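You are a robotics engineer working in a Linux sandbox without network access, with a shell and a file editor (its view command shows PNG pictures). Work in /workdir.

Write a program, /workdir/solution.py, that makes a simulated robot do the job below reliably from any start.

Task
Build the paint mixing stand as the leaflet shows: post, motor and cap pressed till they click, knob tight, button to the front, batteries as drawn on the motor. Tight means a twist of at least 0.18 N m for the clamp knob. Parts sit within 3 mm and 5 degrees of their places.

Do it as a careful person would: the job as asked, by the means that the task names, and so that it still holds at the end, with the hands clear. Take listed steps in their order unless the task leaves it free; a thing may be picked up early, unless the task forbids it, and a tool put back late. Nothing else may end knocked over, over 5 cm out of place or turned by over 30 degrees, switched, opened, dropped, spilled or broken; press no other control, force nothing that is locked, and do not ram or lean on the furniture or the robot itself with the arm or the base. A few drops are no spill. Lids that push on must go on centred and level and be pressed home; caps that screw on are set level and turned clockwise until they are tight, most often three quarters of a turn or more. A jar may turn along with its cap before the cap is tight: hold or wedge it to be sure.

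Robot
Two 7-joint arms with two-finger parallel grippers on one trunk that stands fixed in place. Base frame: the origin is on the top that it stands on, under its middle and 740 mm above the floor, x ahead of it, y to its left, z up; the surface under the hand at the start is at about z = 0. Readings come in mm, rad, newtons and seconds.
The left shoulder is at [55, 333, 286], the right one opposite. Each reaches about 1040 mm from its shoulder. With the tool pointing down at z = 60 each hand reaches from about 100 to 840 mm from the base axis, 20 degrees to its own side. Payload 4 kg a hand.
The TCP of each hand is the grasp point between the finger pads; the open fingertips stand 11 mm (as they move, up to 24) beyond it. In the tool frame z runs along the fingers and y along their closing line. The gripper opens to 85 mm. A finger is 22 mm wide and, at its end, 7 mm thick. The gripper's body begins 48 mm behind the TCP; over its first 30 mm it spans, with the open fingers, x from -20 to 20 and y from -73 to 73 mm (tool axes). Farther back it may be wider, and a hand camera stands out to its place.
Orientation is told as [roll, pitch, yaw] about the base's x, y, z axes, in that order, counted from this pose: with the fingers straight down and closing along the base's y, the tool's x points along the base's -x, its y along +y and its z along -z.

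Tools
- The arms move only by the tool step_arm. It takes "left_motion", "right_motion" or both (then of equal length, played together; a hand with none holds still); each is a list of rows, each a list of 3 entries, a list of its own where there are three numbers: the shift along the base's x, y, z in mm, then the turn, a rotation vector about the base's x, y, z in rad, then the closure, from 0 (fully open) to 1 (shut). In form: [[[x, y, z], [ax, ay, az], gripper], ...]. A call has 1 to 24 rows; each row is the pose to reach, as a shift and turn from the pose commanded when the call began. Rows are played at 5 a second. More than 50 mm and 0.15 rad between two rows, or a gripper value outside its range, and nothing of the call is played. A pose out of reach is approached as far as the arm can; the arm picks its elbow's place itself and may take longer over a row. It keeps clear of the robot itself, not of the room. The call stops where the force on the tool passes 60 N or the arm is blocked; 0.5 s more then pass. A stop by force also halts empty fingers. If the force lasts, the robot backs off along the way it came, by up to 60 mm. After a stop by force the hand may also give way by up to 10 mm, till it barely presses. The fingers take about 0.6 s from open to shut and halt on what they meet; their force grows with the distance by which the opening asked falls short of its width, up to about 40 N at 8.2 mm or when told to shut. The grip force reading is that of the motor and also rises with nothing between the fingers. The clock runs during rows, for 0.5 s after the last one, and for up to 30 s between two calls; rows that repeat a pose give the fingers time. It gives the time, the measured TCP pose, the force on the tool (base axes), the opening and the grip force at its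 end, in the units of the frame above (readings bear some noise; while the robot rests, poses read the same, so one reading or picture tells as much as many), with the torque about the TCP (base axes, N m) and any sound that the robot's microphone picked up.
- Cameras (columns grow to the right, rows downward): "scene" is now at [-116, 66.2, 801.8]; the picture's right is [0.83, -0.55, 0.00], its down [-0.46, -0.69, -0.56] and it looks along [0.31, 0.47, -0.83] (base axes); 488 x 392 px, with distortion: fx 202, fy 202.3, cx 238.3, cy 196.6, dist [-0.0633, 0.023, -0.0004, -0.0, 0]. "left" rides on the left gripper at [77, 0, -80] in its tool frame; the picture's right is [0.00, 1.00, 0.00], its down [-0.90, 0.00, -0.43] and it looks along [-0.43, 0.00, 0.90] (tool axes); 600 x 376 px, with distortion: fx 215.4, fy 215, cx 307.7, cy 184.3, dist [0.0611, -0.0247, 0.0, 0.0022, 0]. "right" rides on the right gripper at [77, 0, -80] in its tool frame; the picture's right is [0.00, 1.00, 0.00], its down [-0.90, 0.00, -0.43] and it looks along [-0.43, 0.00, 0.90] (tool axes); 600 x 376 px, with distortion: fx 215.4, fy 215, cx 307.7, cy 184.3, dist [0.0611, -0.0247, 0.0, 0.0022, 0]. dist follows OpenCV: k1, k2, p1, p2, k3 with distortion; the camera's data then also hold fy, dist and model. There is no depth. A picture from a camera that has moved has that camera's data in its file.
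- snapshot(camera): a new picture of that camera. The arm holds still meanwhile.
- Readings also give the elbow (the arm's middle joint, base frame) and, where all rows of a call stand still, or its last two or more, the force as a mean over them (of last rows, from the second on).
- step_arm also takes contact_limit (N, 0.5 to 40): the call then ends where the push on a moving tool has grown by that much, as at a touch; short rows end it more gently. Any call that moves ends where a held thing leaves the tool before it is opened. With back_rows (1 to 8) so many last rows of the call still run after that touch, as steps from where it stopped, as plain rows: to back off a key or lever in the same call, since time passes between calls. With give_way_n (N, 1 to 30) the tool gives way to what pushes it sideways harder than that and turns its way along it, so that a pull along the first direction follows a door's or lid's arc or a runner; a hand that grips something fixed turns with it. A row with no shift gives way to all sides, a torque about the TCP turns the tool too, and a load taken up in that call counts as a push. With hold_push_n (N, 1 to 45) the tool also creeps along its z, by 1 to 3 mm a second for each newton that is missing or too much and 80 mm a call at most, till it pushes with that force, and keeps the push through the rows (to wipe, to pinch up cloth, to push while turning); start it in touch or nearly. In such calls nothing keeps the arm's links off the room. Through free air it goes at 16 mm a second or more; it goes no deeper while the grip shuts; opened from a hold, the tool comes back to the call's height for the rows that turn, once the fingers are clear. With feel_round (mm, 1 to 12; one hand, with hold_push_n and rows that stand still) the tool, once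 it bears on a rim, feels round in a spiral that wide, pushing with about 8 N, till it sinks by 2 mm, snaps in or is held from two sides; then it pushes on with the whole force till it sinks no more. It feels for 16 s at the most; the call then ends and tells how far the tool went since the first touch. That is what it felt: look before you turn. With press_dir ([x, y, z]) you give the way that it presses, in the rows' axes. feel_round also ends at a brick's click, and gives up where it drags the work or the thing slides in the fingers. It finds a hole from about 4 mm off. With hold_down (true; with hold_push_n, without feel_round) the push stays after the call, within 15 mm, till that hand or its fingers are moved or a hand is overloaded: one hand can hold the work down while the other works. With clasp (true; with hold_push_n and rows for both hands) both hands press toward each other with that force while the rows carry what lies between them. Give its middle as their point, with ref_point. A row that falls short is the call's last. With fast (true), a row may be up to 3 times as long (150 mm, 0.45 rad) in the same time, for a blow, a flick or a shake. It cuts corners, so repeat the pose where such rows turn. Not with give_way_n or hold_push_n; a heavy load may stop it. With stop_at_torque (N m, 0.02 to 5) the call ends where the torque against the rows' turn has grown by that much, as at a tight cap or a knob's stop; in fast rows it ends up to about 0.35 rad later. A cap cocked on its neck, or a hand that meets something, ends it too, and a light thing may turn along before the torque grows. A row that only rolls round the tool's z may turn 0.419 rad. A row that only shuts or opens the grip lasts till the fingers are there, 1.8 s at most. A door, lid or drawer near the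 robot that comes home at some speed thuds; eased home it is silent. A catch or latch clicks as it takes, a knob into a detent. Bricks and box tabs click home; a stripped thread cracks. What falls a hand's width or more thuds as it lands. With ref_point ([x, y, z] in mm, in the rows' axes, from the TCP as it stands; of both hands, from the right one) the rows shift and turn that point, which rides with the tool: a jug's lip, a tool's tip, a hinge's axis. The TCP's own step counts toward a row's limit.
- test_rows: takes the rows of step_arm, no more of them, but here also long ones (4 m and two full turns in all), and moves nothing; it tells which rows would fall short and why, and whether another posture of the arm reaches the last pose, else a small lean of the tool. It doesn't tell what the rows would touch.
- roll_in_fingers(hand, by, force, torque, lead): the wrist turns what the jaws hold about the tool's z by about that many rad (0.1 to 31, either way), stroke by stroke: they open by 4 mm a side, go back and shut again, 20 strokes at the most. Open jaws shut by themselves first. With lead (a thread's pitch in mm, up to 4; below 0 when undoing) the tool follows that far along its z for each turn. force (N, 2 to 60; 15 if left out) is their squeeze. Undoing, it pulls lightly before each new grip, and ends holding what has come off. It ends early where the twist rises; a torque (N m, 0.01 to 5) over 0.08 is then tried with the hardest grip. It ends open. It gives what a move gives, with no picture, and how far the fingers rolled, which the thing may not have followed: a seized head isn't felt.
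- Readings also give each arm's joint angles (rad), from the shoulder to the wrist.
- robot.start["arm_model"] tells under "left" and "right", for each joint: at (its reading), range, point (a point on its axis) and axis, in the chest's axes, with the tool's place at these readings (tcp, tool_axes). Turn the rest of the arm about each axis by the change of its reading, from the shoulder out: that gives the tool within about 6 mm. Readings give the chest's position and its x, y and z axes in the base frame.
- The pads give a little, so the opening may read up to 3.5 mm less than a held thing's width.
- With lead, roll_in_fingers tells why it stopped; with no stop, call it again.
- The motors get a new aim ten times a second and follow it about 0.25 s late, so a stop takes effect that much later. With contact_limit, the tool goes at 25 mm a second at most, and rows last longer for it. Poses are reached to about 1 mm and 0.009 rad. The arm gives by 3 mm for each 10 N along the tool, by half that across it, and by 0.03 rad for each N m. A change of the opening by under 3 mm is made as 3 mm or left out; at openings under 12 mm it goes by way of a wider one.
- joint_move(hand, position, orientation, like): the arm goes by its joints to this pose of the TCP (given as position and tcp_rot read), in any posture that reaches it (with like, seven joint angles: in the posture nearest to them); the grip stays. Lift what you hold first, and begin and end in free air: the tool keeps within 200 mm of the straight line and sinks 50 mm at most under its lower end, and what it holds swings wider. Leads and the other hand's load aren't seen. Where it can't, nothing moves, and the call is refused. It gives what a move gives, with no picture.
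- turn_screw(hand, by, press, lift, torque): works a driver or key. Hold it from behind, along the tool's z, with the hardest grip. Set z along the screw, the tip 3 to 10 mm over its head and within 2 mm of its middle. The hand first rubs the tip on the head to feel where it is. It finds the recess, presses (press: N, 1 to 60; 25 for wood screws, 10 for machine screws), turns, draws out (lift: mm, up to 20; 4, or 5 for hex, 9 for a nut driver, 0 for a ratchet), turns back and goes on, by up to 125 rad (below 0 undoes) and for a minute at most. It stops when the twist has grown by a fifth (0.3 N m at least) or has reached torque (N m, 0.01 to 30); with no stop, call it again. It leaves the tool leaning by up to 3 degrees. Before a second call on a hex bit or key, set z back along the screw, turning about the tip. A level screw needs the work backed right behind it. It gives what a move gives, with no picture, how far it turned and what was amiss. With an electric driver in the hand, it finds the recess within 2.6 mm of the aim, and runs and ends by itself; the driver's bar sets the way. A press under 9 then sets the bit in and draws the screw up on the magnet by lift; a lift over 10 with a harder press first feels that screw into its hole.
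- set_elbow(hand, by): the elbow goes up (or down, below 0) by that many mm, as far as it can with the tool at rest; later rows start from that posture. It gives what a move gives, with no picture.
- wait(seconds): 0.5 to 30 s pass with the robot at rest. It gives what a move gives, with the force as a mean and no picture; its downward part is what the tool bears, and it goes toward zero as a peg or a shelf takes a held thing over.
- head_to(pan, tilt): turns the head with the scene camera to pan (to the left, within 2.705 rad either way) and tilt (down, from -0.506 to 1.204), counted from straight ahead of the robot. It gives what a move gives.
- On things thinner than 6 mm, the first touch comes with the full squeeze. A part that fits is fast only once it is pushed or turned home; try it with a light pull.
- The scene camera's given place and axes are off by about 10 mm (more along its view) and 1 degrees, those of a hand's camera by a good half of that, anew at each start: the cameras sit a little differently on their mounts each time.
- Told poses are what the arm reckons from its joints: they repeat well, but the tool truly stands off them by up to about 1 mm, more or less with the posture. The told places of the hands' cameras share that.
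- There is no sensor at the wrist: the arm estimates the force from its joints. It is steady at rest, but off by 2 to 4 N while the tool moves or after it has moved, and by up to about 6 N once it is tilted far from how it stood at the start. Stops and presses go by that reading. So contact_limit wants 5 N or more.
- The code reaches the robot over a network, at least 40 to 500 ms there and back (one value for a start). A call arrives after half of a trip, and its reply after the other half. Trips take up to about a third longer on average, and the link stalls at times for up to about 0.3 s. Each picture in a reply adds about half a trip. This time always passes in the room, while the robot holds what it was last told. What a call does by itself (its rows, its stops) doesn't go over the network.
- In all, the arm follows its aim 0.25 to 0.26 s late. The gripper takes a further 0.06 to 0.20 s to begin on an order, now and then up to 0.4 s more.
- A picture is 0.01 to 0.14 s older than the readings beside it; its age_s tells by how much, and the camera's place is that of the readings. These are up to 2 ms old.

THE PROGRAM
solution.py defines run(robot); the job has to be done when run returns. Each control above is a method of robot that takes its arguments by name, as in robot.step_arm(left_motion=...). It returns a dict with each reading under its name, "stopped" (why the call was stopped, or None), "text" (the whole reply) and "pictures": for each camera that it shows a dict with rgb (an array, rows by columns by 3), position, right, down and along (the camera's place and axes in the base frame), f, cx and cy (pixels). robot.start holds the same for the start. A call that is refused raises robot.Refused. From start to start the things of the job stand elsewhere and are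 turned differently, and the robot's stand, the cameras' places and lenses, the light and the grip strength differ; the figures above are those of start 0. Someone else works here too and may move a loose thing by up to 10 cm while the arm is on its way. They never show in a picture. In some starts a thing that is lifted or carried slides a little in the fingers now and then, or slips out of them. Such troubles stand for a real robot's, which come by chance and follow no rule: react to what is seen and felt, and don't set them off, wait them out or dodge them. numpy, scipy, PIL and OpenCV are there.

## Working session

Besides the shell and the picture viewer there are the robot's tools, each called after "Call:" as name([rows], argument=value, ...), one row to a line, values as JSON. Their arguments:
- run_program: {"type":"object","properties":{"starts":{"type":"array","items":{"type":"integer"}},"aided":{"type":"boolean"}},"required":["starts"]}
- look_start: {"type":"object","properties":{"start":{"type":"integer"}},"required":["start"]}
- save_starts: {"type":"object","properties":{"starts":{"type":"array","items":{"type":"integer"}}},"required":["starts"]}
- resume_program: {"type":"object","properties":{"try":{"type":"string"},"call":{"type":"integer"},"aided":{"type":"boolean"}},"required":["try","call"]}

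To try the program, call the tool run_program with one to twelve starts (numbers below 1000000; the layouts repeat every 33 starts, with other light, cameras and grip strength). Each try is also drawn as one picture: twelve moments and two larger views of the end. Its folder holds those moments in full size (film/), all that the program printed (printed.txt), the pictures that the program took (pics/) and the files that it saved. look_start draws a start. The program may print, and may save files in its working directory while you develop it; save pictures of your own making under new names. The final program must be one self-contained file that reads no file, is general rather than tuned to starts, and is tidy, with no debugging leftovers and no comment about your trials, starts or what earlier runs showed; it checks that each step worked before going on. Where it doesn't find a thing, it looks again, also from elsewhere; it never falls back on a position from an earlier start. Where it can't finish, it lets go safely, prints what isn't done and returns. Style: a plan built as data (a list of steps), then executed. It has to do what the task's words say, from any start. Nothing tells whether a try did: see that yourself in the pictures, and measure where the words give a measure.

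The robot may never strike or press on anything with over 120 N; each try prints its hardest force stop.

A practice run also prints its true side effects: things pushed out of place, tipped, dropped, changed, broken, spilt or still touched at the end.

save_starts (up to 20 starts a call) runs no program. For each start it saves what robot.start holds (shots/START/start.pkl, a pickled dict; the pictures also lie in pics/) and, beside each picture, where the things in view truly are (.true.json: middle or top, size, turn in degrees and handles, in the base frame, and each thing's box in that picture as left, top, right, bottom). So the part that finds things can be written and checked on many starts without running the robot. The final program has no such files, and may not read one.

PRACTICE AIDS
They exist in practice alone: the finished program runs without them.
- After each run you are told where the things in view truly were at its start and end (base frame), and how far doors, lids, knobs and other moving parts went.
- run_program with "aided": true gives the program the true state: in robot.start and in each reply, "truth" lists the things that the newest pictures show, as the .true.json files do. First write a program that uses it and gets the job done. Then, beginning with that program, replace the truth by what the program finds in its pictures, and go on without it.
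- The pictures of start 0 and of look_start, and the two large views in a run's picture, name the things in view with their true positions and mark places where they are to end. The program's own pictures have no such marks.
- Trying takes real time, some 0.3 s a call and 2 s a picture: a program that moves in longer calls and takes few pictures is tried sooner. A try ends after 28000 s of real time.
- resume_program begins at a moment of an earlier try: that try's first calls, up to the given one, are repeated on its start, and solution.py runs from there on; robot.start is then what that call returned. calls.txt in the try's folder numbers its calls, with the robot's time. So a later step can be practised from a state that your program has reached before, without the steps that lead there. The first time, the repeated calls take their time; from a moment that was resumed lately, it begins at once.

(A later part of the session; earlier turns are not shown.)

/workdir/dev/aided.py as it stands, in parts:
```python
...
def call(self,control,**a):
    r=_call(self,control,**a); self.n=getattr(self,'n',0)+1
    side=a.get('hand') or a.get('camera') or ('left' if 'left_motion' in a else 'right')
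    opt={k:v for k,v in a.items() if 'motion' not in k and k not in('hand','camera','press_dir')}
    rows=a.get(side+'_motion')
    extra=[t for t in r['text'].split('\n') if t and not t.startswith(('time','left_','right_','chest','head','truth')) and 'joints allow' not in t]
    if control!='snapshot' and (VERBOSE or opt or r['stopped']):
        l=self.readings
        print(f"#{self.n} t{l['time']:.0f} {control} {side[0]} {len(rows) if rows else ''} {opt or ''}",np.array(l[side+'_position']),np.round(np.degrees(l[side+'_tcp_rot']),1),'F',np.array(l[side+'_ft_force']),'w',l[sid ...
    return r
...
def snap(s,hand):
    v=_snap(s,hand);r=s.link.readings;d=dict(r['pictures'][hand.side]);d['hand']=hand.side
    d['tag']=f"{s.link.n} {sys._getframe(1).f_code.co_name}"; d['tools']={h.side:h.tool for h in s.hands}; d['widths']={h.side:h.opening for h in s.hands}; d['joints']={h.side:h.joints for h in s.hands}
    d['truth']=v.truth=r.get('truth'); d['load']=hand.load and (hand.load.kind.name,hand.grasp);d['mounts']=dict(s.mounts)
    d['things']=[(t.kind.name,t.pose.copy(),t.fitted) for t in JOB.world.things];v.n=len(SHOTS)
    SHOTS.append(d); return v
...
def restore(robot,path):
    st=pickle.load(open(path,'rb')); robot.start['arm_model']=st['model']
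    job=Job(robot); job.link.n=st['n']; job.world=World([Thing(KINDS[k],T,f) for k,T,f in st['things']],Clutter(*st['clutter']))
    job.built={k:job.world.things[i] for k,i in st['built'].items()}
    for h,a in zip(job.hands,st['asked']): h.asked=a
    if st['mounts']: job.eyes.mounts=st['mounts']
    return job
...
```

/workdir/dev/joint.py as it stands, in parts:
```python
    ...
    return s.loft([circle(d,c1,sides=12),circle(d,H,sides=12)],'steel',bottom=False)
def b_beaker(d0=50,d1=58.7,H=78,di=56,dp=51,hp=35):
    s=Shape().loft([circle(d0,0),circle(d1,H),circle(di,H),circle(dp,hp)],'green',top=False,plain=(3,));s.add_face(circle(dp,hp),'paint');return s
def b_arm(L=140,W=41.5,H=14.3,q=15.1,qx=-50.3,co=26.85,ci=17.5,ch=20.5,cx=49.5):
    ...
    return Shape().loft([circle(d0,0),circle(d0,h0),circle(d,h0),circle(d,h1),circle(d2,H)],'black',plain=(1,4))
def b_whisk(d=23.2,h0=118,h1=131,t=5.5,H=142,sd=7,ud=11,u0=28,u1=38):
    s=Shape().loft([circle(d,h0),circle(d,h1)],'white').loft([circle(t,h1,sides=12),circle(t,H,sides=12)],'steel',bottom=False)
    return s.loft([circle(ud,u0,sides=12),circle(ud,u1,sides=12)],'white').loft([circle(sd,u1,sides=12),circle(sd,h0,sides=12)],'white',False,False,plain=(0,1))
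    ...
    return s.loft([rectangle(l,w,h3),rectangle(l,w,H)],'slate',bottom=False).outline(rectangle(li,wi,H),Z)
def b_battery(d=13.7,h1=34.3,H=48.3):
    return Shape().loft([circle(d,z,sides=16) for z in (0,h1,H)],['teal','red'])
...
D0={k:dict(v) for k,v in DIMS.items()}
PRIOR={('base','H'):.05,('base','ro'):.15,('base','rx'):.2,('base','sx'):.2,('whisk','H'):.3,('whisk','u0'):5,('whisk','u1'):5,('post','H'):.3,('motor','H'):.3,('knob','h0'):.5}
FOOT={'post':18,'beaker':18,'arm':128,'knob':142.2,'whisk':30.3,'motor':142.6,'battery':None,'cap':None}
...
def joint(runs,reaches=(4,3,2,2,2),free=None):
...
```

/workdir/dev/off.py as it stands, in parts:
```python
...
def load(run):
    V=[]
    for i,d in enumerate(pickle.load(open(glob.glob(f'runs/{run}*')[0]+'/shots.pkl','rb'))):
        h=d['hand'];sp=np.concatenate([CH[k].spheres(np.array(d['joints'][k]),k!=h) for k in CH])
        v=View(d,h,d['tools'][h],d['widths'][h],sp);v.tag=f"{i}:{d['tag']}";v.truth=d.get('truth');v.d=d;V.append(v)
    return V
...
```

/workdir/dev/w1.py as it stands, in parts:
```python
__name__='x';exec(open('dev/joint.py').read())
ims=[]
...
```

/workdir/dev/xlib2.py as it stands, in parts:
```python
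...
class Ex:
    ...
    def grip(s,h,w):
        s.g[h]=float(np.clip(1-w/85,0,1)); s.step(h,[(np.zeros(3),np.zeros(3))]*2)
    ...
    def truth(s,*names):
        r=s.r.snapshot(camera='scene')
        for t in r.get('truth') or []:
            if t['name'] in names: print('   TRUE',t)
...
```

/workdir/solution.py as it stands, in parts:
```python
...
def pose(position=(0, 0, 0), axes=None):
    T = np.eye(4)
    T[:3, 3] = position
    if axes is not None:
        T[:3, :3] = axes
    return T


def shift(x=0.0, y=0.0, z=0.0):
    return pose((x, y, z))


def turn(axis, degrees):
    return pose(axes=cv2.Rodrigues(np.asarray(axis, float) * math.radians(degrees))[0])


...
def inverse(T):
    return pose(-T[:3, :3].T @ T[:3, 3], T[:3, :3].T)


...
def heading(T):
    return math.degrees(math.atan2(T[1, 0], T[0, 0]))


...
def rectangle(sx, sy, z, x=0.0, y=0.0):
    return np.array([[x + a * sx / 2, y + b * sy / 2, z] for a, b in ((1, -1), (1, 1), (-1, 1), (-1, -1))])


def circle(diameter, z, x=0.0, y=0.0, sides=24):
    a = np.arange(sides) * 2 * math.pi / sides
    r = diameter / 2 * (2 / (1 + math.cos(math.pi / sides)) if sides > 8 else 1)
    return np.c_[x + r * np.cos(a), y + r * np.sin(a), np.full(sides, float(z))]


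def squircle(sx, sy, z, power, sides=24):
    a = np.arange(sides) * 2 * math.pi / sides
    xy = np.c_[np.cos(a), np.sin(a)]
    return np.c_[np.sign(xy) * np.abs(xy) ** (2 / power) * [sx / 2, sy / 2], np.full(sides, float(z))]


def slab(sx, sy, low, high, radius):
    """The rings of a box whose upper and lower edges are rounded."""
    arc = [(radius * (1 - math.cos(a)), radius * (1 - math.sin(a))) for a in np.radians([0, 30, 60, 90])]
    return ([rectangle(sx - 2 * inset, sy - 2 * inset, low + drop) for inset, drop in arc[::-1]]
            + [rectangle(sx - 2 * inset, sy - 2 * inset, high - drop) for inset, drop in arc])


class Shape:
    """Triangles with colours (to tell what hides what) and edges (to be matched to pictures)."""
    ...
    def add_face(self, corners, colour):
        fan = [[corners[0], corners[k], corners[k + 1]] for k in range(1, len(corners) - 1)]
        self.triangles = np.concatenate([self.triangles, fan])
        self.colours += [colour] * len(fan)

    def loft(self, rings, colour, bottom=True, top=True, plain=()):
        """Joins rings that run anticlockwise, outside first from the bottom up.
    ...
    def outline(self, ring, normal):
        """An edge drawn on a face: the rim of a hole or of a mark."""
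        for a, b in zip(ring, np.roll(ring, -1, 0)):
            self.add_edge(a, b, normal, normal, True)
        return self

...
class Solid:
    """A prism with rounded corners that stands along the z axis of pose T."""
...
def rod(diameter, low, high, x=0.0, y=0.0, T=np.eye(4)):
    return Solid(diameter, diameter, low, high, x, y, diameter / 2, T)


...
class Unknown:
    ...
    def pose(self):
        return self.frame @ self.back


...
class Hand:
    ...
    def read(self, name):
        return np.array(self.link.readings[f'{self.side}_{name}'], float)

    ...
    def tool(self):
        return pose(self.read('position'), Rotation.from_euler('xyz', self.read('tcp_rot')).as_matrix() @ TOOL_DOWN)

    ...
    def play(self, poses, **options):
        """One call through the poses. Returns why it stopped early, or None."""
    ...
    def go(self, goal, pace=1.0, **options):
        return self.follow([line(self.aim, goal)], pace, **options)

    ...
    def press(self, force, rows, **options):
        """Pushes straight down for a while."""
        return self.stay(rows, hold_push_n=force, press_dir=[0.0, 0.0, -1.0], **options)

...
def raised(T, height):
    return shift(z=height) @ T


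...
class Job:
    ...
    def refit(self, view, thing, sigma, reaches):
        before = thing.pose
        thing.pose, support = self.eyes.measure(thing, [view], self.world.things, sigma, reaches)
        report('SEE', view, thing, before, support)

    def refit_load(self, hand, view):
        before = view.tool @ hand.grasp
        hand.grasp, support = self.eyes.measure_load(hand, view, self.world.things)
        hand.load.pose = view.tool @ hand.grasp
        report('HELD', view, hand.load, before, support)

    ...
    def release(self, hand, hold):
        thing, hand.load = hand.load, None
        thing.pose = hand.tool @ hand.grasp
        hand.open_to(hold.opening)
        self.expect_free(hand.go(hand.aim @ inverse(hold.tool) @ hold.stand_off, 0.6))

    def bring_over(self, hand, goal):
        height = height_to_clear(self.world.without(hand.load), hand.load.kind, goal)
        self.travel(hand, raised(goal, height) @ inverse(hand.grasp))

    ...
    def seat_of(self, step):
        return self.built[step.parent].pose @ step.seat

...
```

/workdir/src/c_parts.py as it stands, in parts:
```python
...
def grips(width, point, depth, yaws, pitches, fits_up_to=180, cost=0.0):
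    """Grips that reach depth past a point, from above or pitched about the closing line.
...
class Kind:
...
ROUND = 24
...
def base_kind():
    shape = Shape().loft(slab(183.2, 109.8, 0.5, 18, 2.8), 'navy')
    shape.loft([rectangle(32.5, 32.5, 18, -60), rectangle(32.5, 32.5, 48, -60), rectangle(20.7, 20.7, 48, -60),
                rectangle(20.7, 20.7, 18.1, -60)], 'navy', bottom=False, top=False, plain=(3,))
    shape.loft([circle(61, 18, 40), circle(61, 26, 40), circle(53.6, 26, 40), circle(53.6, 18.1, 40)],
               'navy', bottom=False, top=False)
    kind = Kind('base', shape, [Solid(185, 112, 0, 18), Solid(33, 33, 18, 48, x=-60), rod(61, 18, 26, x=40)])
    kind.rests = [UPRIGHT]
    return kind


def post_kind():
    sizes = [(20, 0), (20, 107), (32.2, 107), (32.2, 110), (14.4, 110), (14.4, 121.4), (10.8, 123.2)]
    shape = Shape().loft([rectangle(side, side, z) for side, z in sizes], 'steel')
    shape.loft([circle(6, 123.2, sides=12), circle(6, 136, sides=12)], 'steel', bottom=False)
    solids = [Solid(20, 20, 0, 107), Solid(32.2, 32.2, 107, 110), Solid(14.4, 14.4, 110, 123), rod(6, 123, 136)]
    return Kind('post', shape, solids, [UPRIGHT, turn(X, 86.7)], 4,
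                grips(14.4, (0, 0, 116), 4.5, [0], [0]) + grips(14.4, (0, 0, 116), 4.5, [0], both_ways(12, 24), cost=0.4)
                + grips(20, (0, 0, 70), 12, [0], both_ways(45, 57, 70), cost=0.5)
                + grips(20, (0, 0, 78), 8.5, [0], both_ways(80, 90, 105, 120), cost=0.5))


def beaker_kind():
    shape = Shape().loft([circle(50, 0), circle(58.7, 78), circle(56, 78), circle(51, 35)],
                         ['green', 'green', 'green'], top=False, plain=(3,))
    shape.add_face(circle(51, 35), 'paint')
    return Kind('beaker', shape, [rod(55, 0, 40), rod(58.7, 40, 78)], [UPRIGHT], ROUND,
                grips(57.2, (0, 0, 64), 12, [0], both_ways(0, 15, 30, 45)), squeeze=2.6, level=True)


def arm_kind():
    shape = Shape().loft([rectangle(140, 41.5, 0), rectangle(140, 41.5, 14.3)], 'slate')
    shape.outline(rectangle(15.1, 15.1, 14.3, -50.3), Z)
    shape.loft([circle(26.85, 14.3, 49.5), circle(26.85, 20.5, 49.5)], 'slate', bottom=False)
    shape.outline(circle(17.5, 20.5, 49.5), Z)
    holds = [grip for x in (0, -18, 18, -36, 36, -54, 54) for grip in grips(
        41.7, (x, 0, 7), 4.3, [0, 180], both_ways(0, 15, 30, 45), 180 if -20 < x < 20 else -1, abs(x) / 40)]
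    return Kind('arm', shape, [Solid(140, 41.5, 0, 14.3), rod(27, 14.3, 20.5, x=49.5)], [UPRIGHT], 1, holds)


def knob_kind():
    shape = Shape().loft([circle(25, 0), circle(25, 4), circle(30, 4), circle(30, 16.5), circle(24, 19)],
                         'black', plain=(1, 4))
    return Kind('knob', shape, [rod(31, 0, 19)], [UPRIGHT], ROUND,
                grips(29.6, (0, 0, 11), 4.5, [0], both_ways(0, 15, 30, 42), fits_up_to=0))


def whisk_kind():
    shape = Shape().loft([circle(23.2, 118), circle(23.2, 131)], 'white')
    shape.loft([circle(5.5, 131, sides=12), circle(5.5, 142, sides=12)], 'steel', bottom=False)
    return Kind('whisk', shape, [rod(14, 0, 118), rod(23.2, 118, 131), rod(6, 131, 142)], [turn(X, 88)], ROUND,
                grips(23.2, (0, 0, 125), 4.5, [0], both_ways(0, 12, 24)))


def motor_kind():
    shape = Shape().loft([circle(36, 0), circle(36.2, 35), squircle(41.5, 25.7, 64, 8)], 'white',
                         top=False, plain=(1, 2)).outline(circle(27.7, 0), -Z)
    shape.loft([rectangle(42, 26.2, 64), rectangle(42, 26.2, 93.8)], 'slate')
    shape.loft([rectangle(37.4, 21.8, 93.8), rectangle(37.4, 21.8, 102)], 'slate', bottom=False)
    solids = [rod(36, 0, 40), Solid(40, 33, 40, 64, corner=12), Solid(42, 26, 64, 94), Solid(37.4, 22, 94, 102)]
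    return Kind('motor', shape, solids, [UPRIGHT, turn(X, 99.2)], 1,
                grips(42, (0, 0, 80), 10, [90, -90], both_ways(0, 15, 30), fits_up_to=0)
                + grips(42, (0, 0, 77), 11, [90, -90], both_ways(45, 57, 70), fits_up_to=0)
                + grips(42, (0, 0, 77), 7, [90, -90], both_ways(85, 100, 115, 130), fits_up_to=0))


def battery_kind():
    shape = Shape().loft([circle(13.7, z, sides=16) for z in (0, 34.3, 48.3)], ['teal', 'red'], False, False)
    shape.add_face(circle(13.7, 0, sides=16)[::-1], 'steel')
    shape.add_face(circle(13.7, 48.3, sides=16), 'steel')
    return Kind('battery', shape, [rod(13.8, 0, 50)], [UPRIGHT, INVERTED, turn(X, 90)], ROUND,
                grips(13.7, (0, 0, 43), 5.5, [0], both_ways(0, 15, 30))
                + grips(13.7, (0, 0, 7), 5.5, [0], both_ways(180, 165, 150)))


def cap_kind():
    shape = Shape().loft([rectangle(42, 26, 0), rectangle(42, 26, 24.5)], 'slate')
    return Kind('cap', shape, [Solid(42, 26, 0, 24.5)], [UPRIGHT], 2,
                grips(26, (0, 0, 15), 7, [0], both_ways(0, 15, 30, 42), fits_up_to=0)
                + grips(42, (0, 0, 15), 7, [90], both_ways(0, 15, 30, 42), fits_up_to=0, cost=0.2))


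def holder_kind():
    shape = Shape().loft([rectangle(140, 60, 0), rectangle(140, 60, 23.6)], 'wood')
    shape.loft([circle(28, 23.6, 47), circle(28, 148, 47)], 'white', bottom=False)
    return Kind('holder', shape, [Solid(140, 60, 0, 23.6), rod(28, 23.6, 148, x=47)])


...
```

View /workdir/dev/m.png

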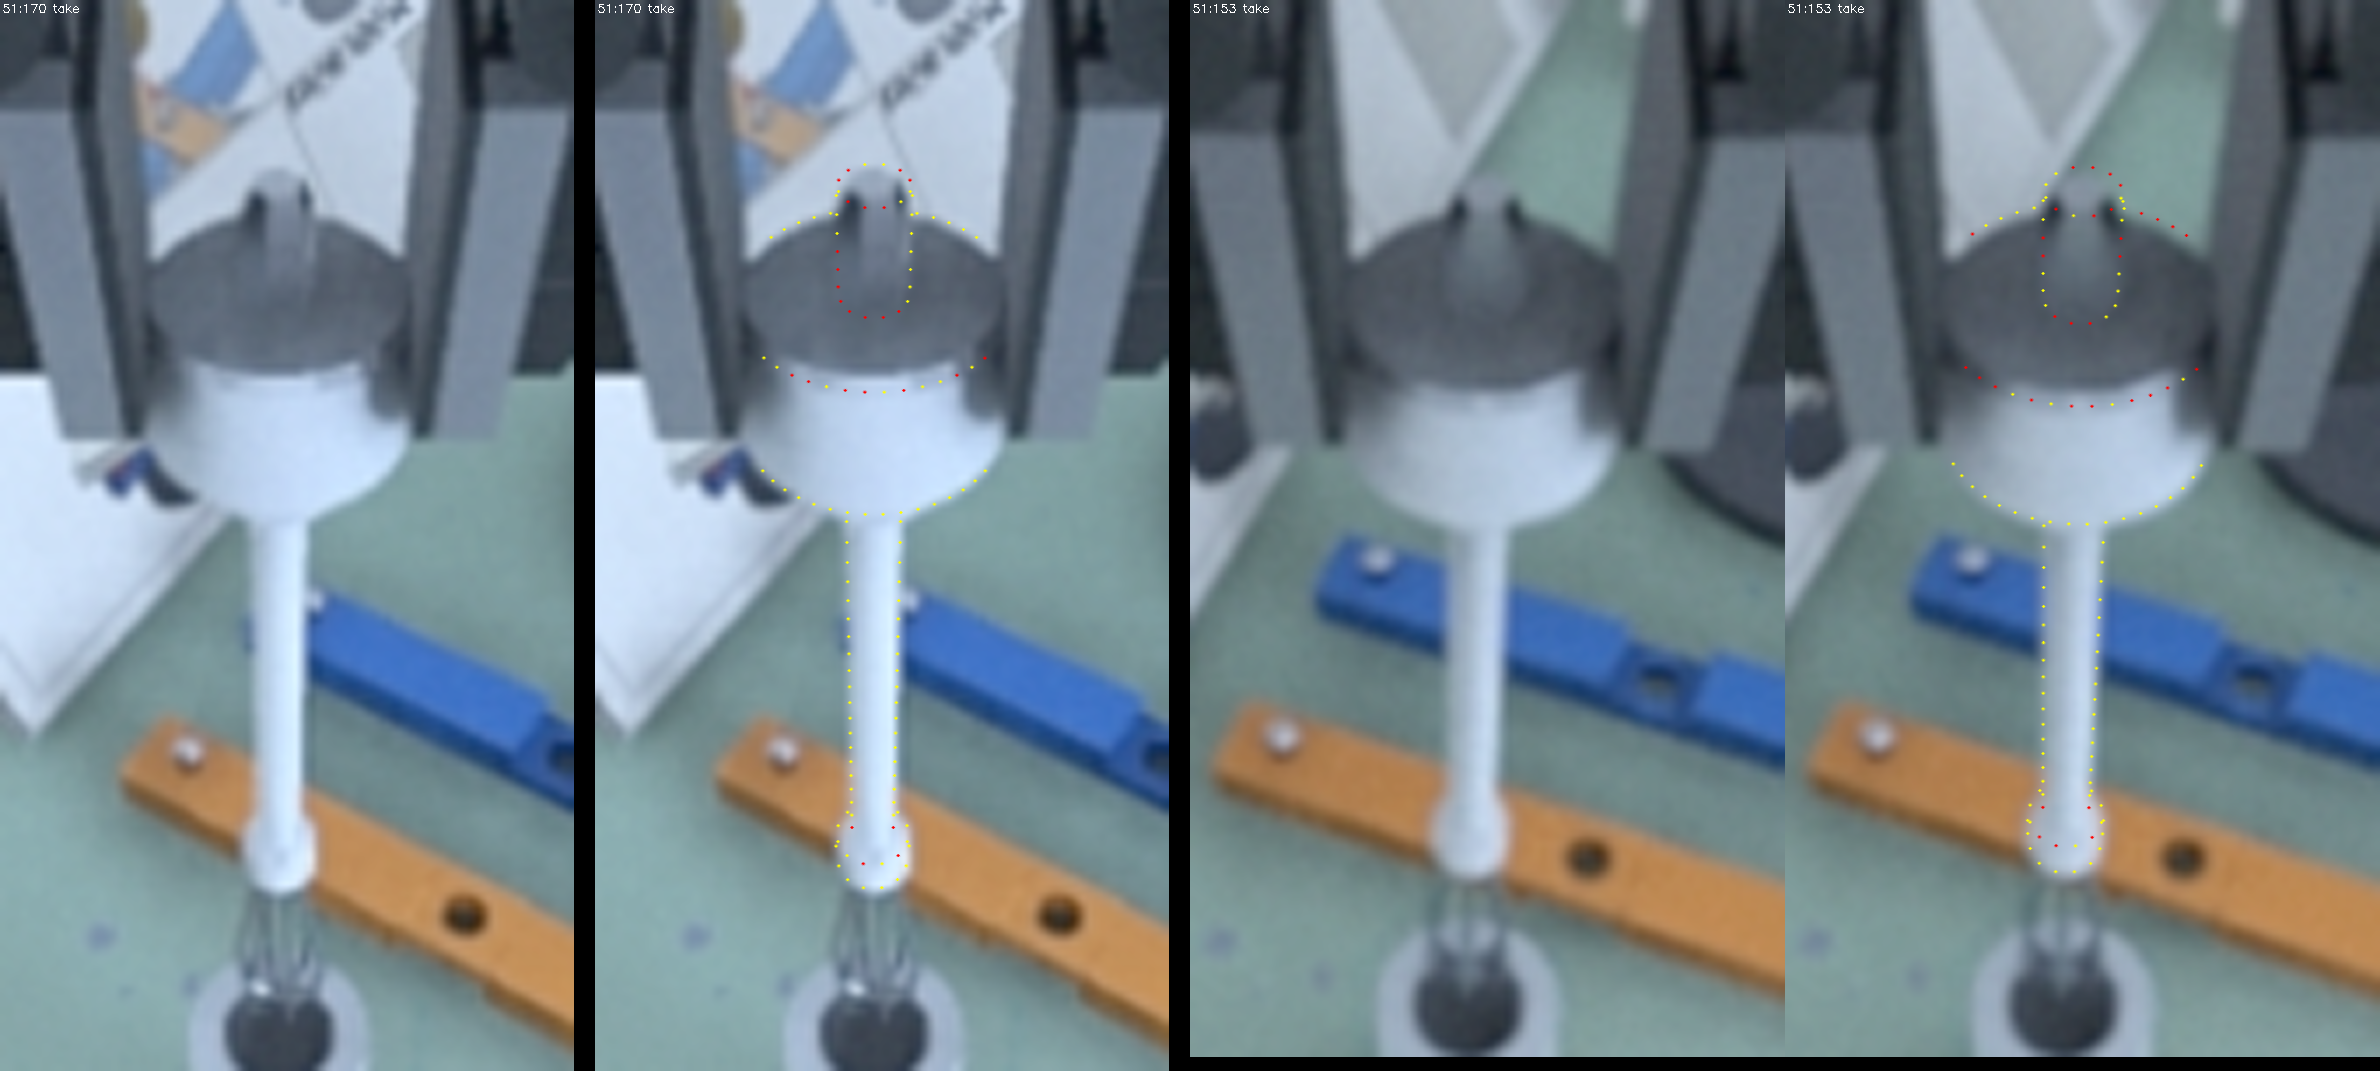

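```bash
cd /workdir && python - <<'E'
p='dev/joint.py';s=open(p).read()
a=s.index("def b_whisk");b=s.index("def b_battery")
s=s[:a]+'''def b_whisk(d=22.9,h0=117.9,h1=130.3,d2=21,h2=131.3,t=5,H=141.5,sd=5,ud=9.1,u0=42,u1=48.5):
    s=Shape().loft([circle(d,h0),circle(d,h1),circle(d2,h2)],'white').loft([circle(t,h2,sides=12),circle(t,H,sides=12)],'steel',bottom=False,plain=(0,))
    return s.loft([circle(w,z,sides=12) for w,z in ((ud,u0),(ud,u1),(sd,u1),(sd,h0))],'white',top=False,plain=(2,3))
def b_motor(d0=36.1,d1=36.4,h1=33.3,sx=40.8,sy=27.2,h2=63.9,L=41.7,W=25.7,h3=93.1,l=36.2,w=20.2,H=102.1):
    s=Shape().loft([circle(d0,0),circle(d1,h1),squircle(sx,sy,h2,8)],'white',top=False,plain=(1,2)).outline(circle(27.7,0),-Z)
    s.loft([rectangle(L,W,h2),rectangle(L,W,h3)],'slate')
    return s.loft([rectangle(l,w,h3),rectangle(l,w,H)],'slate',bottom=False)
'''+s[b:]
s=s.replace("def b_beaker(d0=50,d1=58.7,H=78,di=56,dp=51,hp=35):\n    s=Shape().loft([circle(d0,0),circle(d1,H),circle(di,H),circle(dp,hp)],'green',top=False,plain=(3,));s.add_face(circle(dp,hp),'paint');return s",
"def b_beaker(d0=49.6,d1=58.2,H=78.2):\n    s=Shape().loft([circle(d0,0),circle(d1,H),circle(56,H),circle(51,35)],'green',top=False,plain=(2,3));s.add_face(circle(51,35),'paint');return s")
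s=s.replace("('whisk','u0'):5,('whisk','u1'):5,","('whisk','u0'):.5,('whisk','u1'):.5,")
open(p,'w').write(s)

p='src/c_parts.py';s=open(p).read()
def rep(a,b):
    global s
    assert a in s,a
    s=s.replace(a,b)
rep("slab(183.2, 109.8, 0.5, 18, 2.8)","slab(183, 109.6, 1, 17.9, 2.8)")
rep("rectangle(20.7, 20.7, 48, -60),\n                rectangle(20.7, 20.7, 18.1, -60)]","rectangle(20.6, 20.6, 47.8, -60),\n                rectangle(20.6, 20.6, 18.1, -60)]")
rep("rectangle(32.5, 32.5, 48, -60)","rectangle(32.5, 32.5, 47.8, -60)")
rep("[circle(61, 18, 40), circle(61, 26, 40), circle(53.6, 26, 40), circle(53.6, 18.1, 40)]","[circle(61.9, 18, 40), circle(61.9, 25.8, 40), circle(53.5, 25.8, 40), circle(53.5, 18.1, 40)]")
rep("[(20, 0), (20, 107), (32.2, 107), (32.2, 110), (14.4, 110), (14.4, 121.4), (10.8, 123.2)]","[(20, 0), (20, 105.8), (32.2, 105.8), (32.2, 109.8), (14.3, 109.8), (14.3, 121), (11, 123.2)]")
rep("[circle(6, 123.2, sides=12), circle(6, 136, sides=12)]","[circle(5.7, 123.2, sides=12), circle(5.7, 136, sides=12)]")
rep("Solid(20, 20, 0, 107), Solid(32.2, 32.2, 107, 110)","Solid(20, 20, 0, 106), Solid(32.2, 32.2, 106, 110)")
rep("""[circle(50, 0), circle(58.7, 78), circle(56, 78), circle(51, 35)],
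                         ['green', 'green', 'green'], top=False, plain=(3,))""","""[circle(49.6, 0), circle(58.2, 78.2), circle(56, 78.2), circle(51, 35)],
                         'green', top=False, plain=(2, 3))""")
rep("[rectangle(140, 41.5, 0), rectangle(140, 41.5, 14.3)]","[rectangle(140.2, 41.2, 0), rectangle(140.2, 41.2, 14.1)]")
rep("rectangle(15.1, 15.1, 14.3, -50.3)","rectangle(15.1, 15.1, 14.1, -50.5)")
rep("[circle(26.85, 14.3, 49.5), circle(26.85, 20.5, 49.5)]","[circle(27, 14.1, 49.5), circle(27, 20.3, 49.5)]")
rep("circle(17.5, 20.5, 49.5)","circle(17.5, 20.3, 49.5)")
rep("[circle(25, 0), circle(25, 4), circle(30, 4), circle(30, 16.5), circle(24, 19)]","[circle(25.8, 0), circle(25.8, 3.5), circle(29.7, 3.5), circle(29.7, 16.6), circle(24, 19.4)]")
rep("""    shape = Shape().loft([circle(23.2, 118), circle(23.2, 131)], 'white')
    shape.loft([circle(5.5, 131, sides=12), circle(5.5, 142, sides=12)], 'steel', bottom=False)
    return Kind('whisk', shape, [rod(14, 0, 118), rod(23.2, 118, 131), rod(6, 131, 142)], [turn(X, 88)], ROUND,
                grips(23.2,""","""    shape = Shape().loft([circle(22.9, 117.9), circle(22.9, 130.3), circle(21, 131.3)], 'white')
    shape.loft([circle(5, 131.3, sides=12), circle(5, 141.5, sides=12)], 'steel', bottom=False, plain=(0,))
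    shape.loft([circle(diameter, z, sides=12) for diameter, z in ((9.1, 42), (9.1, 48.5), (5, 48.5), (5, 117.9))],
               'white', top=False, plain=(2, 3))
    return Kind('whisk', shape, [rod(14, 0, 118), rod(23, 118, 131), rod(6, 131, 142)], [turn(X, 88)], ROUND,
                grips(23,""")
rep("[circle(36, 0), circle(36.2, 35), squircle(41.5, 25.7, 64, 8)]","[circle(36.1, 0), circle(36.4, 33.3), squircle(40.8, 27.2, 63.9, 8)]")
rep("[rectangle(42, 26.2, 64), rectangle(42, 26.2, 93.8)]","[rectangle(41.7, 25.7, 63.9), rectangle(41.7, 25.7, 93.1)]")
rep("[rectangle(37.4, 21.8, 93.8), rectangle(37.4, 21.8, 102)]","[rectangle(36.2, 20.2, 93.1), rectangle(36.2, 20.2, 102.1)]")
rep("[circle(13.7, z, sides=16) for z in (0, 34.3, 48.3)]","[circle(13.5, z, sides=16) for z in (0, 34.1, 47.8)]")
rep("circle(13.7, 0, sides=16)[::-1]","circle(13.5, 0, sides=16)[::-1]");rep("circle(13.7, 48.3, sides=16)","circle(13.5, 47.8, sides=16)")
rep("[rectangle(42, 26, 0), rectangle(42, 26, 24.5)]","[rectangle(42.1, 25.7, 0), rectangle(42.1, 25.7, 24)]")
rep("[rectangle(140, 60, 0), rectangle(140, 60, 23.6)]","[rectangle(140, 60, 0), rectangle(140, 60, 23.2)]")
rep("[circle(28, 23.6, 47), circle(28, 148, 47)]","[circle(28.2, 23.2, 47.1), circle(28.2, 147.5, 47.1)]")
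open(p,'w').write(s)
p='dev/aided.py';s=open(p).read()
rep("st=pickle.load(open(path,'rb'))","st=pickle.loads(__import__('zlib').decompress(__import__('base64').b64decode(path)))")
rep("""opt={k:v for k,v in a.items() if 'motion' not in k and k not in('hand','camera','press_dir')}""","""opt={k:v for k,v in a.items() if 'motion' not in k and k not in('hand','camera','press_dir','position','orientation','like')}""")
rep("""extra=[t for t in""","""extra=[t[:(24 if t.startswith('stopped in') else 200)] for t in""")
rep(""",'q',np.array(l[side+'_joint angles']),extra)""",""",*extra)""")
open(p,'w').write(s)
E
cat > dev/mk.sh <<'E'
#!/bin/bash
# mk.sh "python settings" [extra file] [checkpoint]
cd /workdir; (cat src/[a-y]_*.py; echo "VERBOSE=False;RESUME=None;LAST=99;TRUTH=True"; echo "$1"; cat dev/truth.py dev/aided.py $2
[ -n "$3" ] && python -c "import zlib,base64;print('RESUME=',base64.b64encode(zlib.compress(open('$3','rb').read())))") > solution.py; true
E
cat > dev/x1.py <<'E'
def insert(self, carry, step):
    hand, thing = carry.hand, carry.hand.load
    m=self.built['motor'];m.pose=shift(*m.pose[:2,3],142.5)@turn(Z,heading(m.pose))
    spin = inverse(self.seat_of(step)) @ carry.place.tool @ inverse(carry.grip.tool);spin=turn(Z,round(heading(spin)/180)*180)
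    hand.grasp=inverse(carry.grip.tool)
    def tool_at(height,dx=0,dy=0): return shift(dx,dy,height)@self.seat_of(step) @ spin @ inverse(hand.grasp)
    def st(tag):
        v=self.eyes.snap(hand);t=[t for t in v.truth if 'cap' in t['name']][0];print('   >>',tag,'proud %.1f'%(hand.tool[2, 3] - tool_at(0)[2, 3]),hand.tool[:2, 3] - tool_at(0)[:2, 3],t['centre'],t['yaw'],t['tilt'],t['foot_top_z'])
    self.bring_over(hand, self.seat_of(step) @ spin)
    for height in (50,28):
        hand.go(tool_at(height), 0.5);view = self.eyes.snap(hand)
        hand.grasp=inverse(carry.grip.tool);self.refit_load(hand, view)
        self.refit(view, m, (1, 1, 0.2, 0.05, 0.05, 0.5), (3, 2, 2))
    for dx,dy in [(0,0),(.5,0),(-.5,0),(0,.5),(0,-.5),(1,0),(-1,0),(0,1),(0,-1)]:
        hand.go(tool_at(13,dx,dy),.2);hand.go(tool_at(3.5,dx,dy),.06,contact_limit=6);st(f'peck {dx} {dy}');hand.go(tool_at(13,dx,dy),.2)
    for dx,dy in [(1.3,1),(-1.3,-1)]:
        hand.go(tool_at(13,dx,dy),.2);hand.go(tool_at(3.5,dx,dy),.06,contact_limit=6);st(f'start {dx} {dy}')
        a=np.linspace(0,6*np.pi,24);r=np.linspace(.5,2.2,24);A=hand.aim
        hand.play([shift(q*np.cos(b),q*np.sin(b))@A for q,b in zip(r,a)],hold_push_n=4,press_dir=[0,0,-1.]);st('spiral')
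        hand.go(raised(hand.aim,10),.2)
    hand.go(tool_at(13,1.3,-1),.2);hand.go(tool_at(3.5,1.3,-1),.06,contact_limit=6);st('start')
    hand.press(12,5,feel_round=3);st('feel')
    hand.press(22,10);st('press')
    self.release(hand, carry.place);st('end')
Job.insert=insert
E
dev/mk.sh "" dev/x1.py runs/014_start22/ck_cap.pkl
```

```text
(no output)
```

Call:
resume_program(try="014_start22", call=248, aided=true)

```text
start 22: the program ran to its end; ended at 758 s after 75 calls; force stops 0; side effects: none; picture: runs/015_start22/film.png
truly, at the start (base frame, mm): green mixing beaker middle [400.0, 130.0, 39.0], turned 86.0 degrees; mixer arm middle [134.0, 185.0, 10.0], turned -95.0 degrees; long whisk middle [327.0, -137.0, 101.0], turned -102.0 degrees; red-tipped battery middle [316.0, 281.0, 25.0], turned -168.0 degrees; red-tipped battery middle [338.0, -86.0, 31.0], turned -102.0 degrees; square post middle [402.0, 283.0, 68.0], turned -126.0 degrees; clamp knob middle [349.0, 369.0, 10.0], turned -92.0 degrees; mixer motor middle [244.0, 281.0, 51.0], turned -85.0 degrees; battery cap middle [131.0, -83.0, 12.0], turned 113.0 degrees; whisk holder middle [337.0, -91.0, 74.0], turned -102.0 degrees; mixer leaflet middle [549.0, 91.0, 133.0], turned -89.0 degrees; orange spinner arm middle [335.0, -240.0, 13.0], turned 0.0 degrees; mixer stand base middle [295.0, 124.0, 24.0], turned -90.0 degrees; blue spinner arm middle [335.0, -305.0, 13.0], turned 0.0 degrees; canvas peg middle [185.0, -240.0, 15.0], turned -90.0 degrees; canvas peg middle [185.0, -295.0, 15.0], turned -90.0 degrees
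truly, at the end (base frame, mm): green mixing beaker middle [295.0, 85.0, 57.0], turned -101.0 degrees; mixer arm middle [295.0, 135.0, 138.0], turned -91.0 degrees; square post middle [295.0, 185.0, 86.0], turned -180.0 degrees; clamp knob middle [295.0, 185.0, 152.0], turned -122.0 degrees; mixer motor middle [293.0, 85.0, 194.0], turned -92.0 degrees; battery cap middle [294.0, 85.0, 249.0], turned 88.0 degrees; mixer stand base middle [295.0, 125.0, 24.0], turned -90.0 degrees; mixer leaflet middle [549.0, 91.0, 133.0], turned -89.0 degrees; square canvas middle [345.0, -665.0, 43.0], turned -90.0 degrees; whisk holder middle [337.0, -91.0, 74.0], turned -102.0 degrees; canvas rest middle [345.0, -665.0, 18.0], turned -90.0 degrees; slotted hub middle [200.0, -525.0, 15.0], turned -90.0 degrees; spinner base middle [310.0, -440.0, 40.0], turned -90.0 degrees; spinner leaflet middle [569.0, -440.0, 133.0], turned -90.0 degrees; thumb nut middle [185.0, -440.0, 7.0], turned -90.0 degrees
.5 proud 9.1 [ 0.03 -0.84] [293.0, 85.0, 257.0] 88.0 1 [244.0, 270.0]
#287 t703 step_arm l 6 {'contact_limit': 6} [293.9  86.8 271.5] [-0.1  1.7 88.4] F [-0.2 -0.2  0.4] w 26.4 44.2
   >> peck 1 0 proud 3.7 [0.83 0.36] [295.0, 86.0, 252.0] 88.0 2 [239.0, 265.0]
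#291 t707 step_arm l 6 {'contact_limit': 6} [292.8  86.  276.7] [-0.1  1.2 88.4] F [0.2 0.4 1.7] w 26.4 44.7 stopped in row 6 (left h
   >> peck -1 0 proud 8.9 [-0.27 -0.44] [293.0, 86.0, 257.0] 88.0 1 [244.0, 270.0]
#295 t712 step_arm l 6 {'contact_limit': 6} [292.6  87.1 276.9] [-0.1  1.7 88.5] F [-0.6 -0.7  0.5] w 26.4 44.6 stopped in row 5 (left h
   >> peck 0 1 proud 9.1 [-0.47  0.66] [293.0, 87.0, 257.0] 88.0 2 [244.0, 270.0]
#299 t716 step_arm l 6 {'contact_limit': 6} [293.4  85.1 276.7] [-0.1  1.4 88.2] F [-0.1 -0.7  0.2] w 26.4 44.8 stopped in row 5 (left h
   >> peck 0 -1 proud 8.9 [ 0.33 -1.34] [294.0, 85.0, 257.0] 88.0 1 [245.0, 270.0]
#303 t720 step_arm l 6 {'contact_limit': 6} [294.2  87.4 276.5] [ 0.2  1.5 88.5] F [-0.7  1.7  0.3] w 26.4 44.5 stopped in row 6 (left h
   >> start 1.3 1 proud 8.7 [1.13 0.96] [295.0, 87.0, 257.0] 88.0 2 [244.0, 270.0]
#305 t726 step_arm l 24 {'hold_push_n': 4} [294.8  86.5 273.5] [ 0.5  1.6 88.4] F [-3.9 -1.1  2.1] w 26.4 45.0
   >> spiral proud 5.7 [1.73 0.06] [295.0, 86.0, 254.0] 88.0 2 [241.0, 267.0]
#309 t730 step_arm l 6 {'contact_limit': 6} [292.6  85.8 271.4] [-0.4  1.3 88.5] F [-1.   0.9  2.3] w 26.4 44.6
   >> start -1.3 -1 proud 3.6 [-0.47 -0.64] [294.0, 85.0, 252.0] 88.0 1 [239.0, 265.0]
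#311 t736 step_arm l 24 {'hold_push_n': 4} [294.1  86.  269.8] [-0.2  1.7 88.5] F [-2.8  1.5  4.1] w 26.4 44.5
   >> spiral proud 2.0 [ 1.03 -0.44] [295.0, 85.0, 250.0] 88.0 2 [237.0, 263.0]
#315 t740 step_arm l 6 {'contact_limit': 6} [295.1  84.9 276.8] [-0.2  1.2 88.5] F [0.3 1.5 1.4] w 26.4 44.7 stopped in row 5 (left h
   >> start proud 9.0 [ 2.03 -1.54] [296.0, 84.0, 257.0] 89.0 1 [245.0, 270.0]
#317 t751 step_arm l 5 {'hold_push_n': 12, 'feel_round': 3} [293.7  85.9 268.3] [-0.1  0.4 88.3] F [-1.4  0.1 -0.7] w 26.4 45.0 the left tool went since the first touch: [-1.4, 0.9, -8.2] heard: snap stopped in row 5 (left h
   >> feel proud 0.5 [ 0.63 -0.54] [294.0, 86.0, 249.0] 88.0 0 [237.0, 261.0]
#319 t754 step_arm l 10 {'hold_push_n': 22} [293.7  85.5 267.9] [-0.2  1.  88.2] F [-4.6  3.5 21.1] w 26.4 44.7
   >> press proud 0.1 [ 0.63 -0.94] [294.0, 85.0, 249.0] 88.0 0 [236.0, 261.0]
   >> end proud 64.8 [0.13 0.66] [294.0, 85.0, 249.0] 88.0 0 [237.0, 261.0]
```

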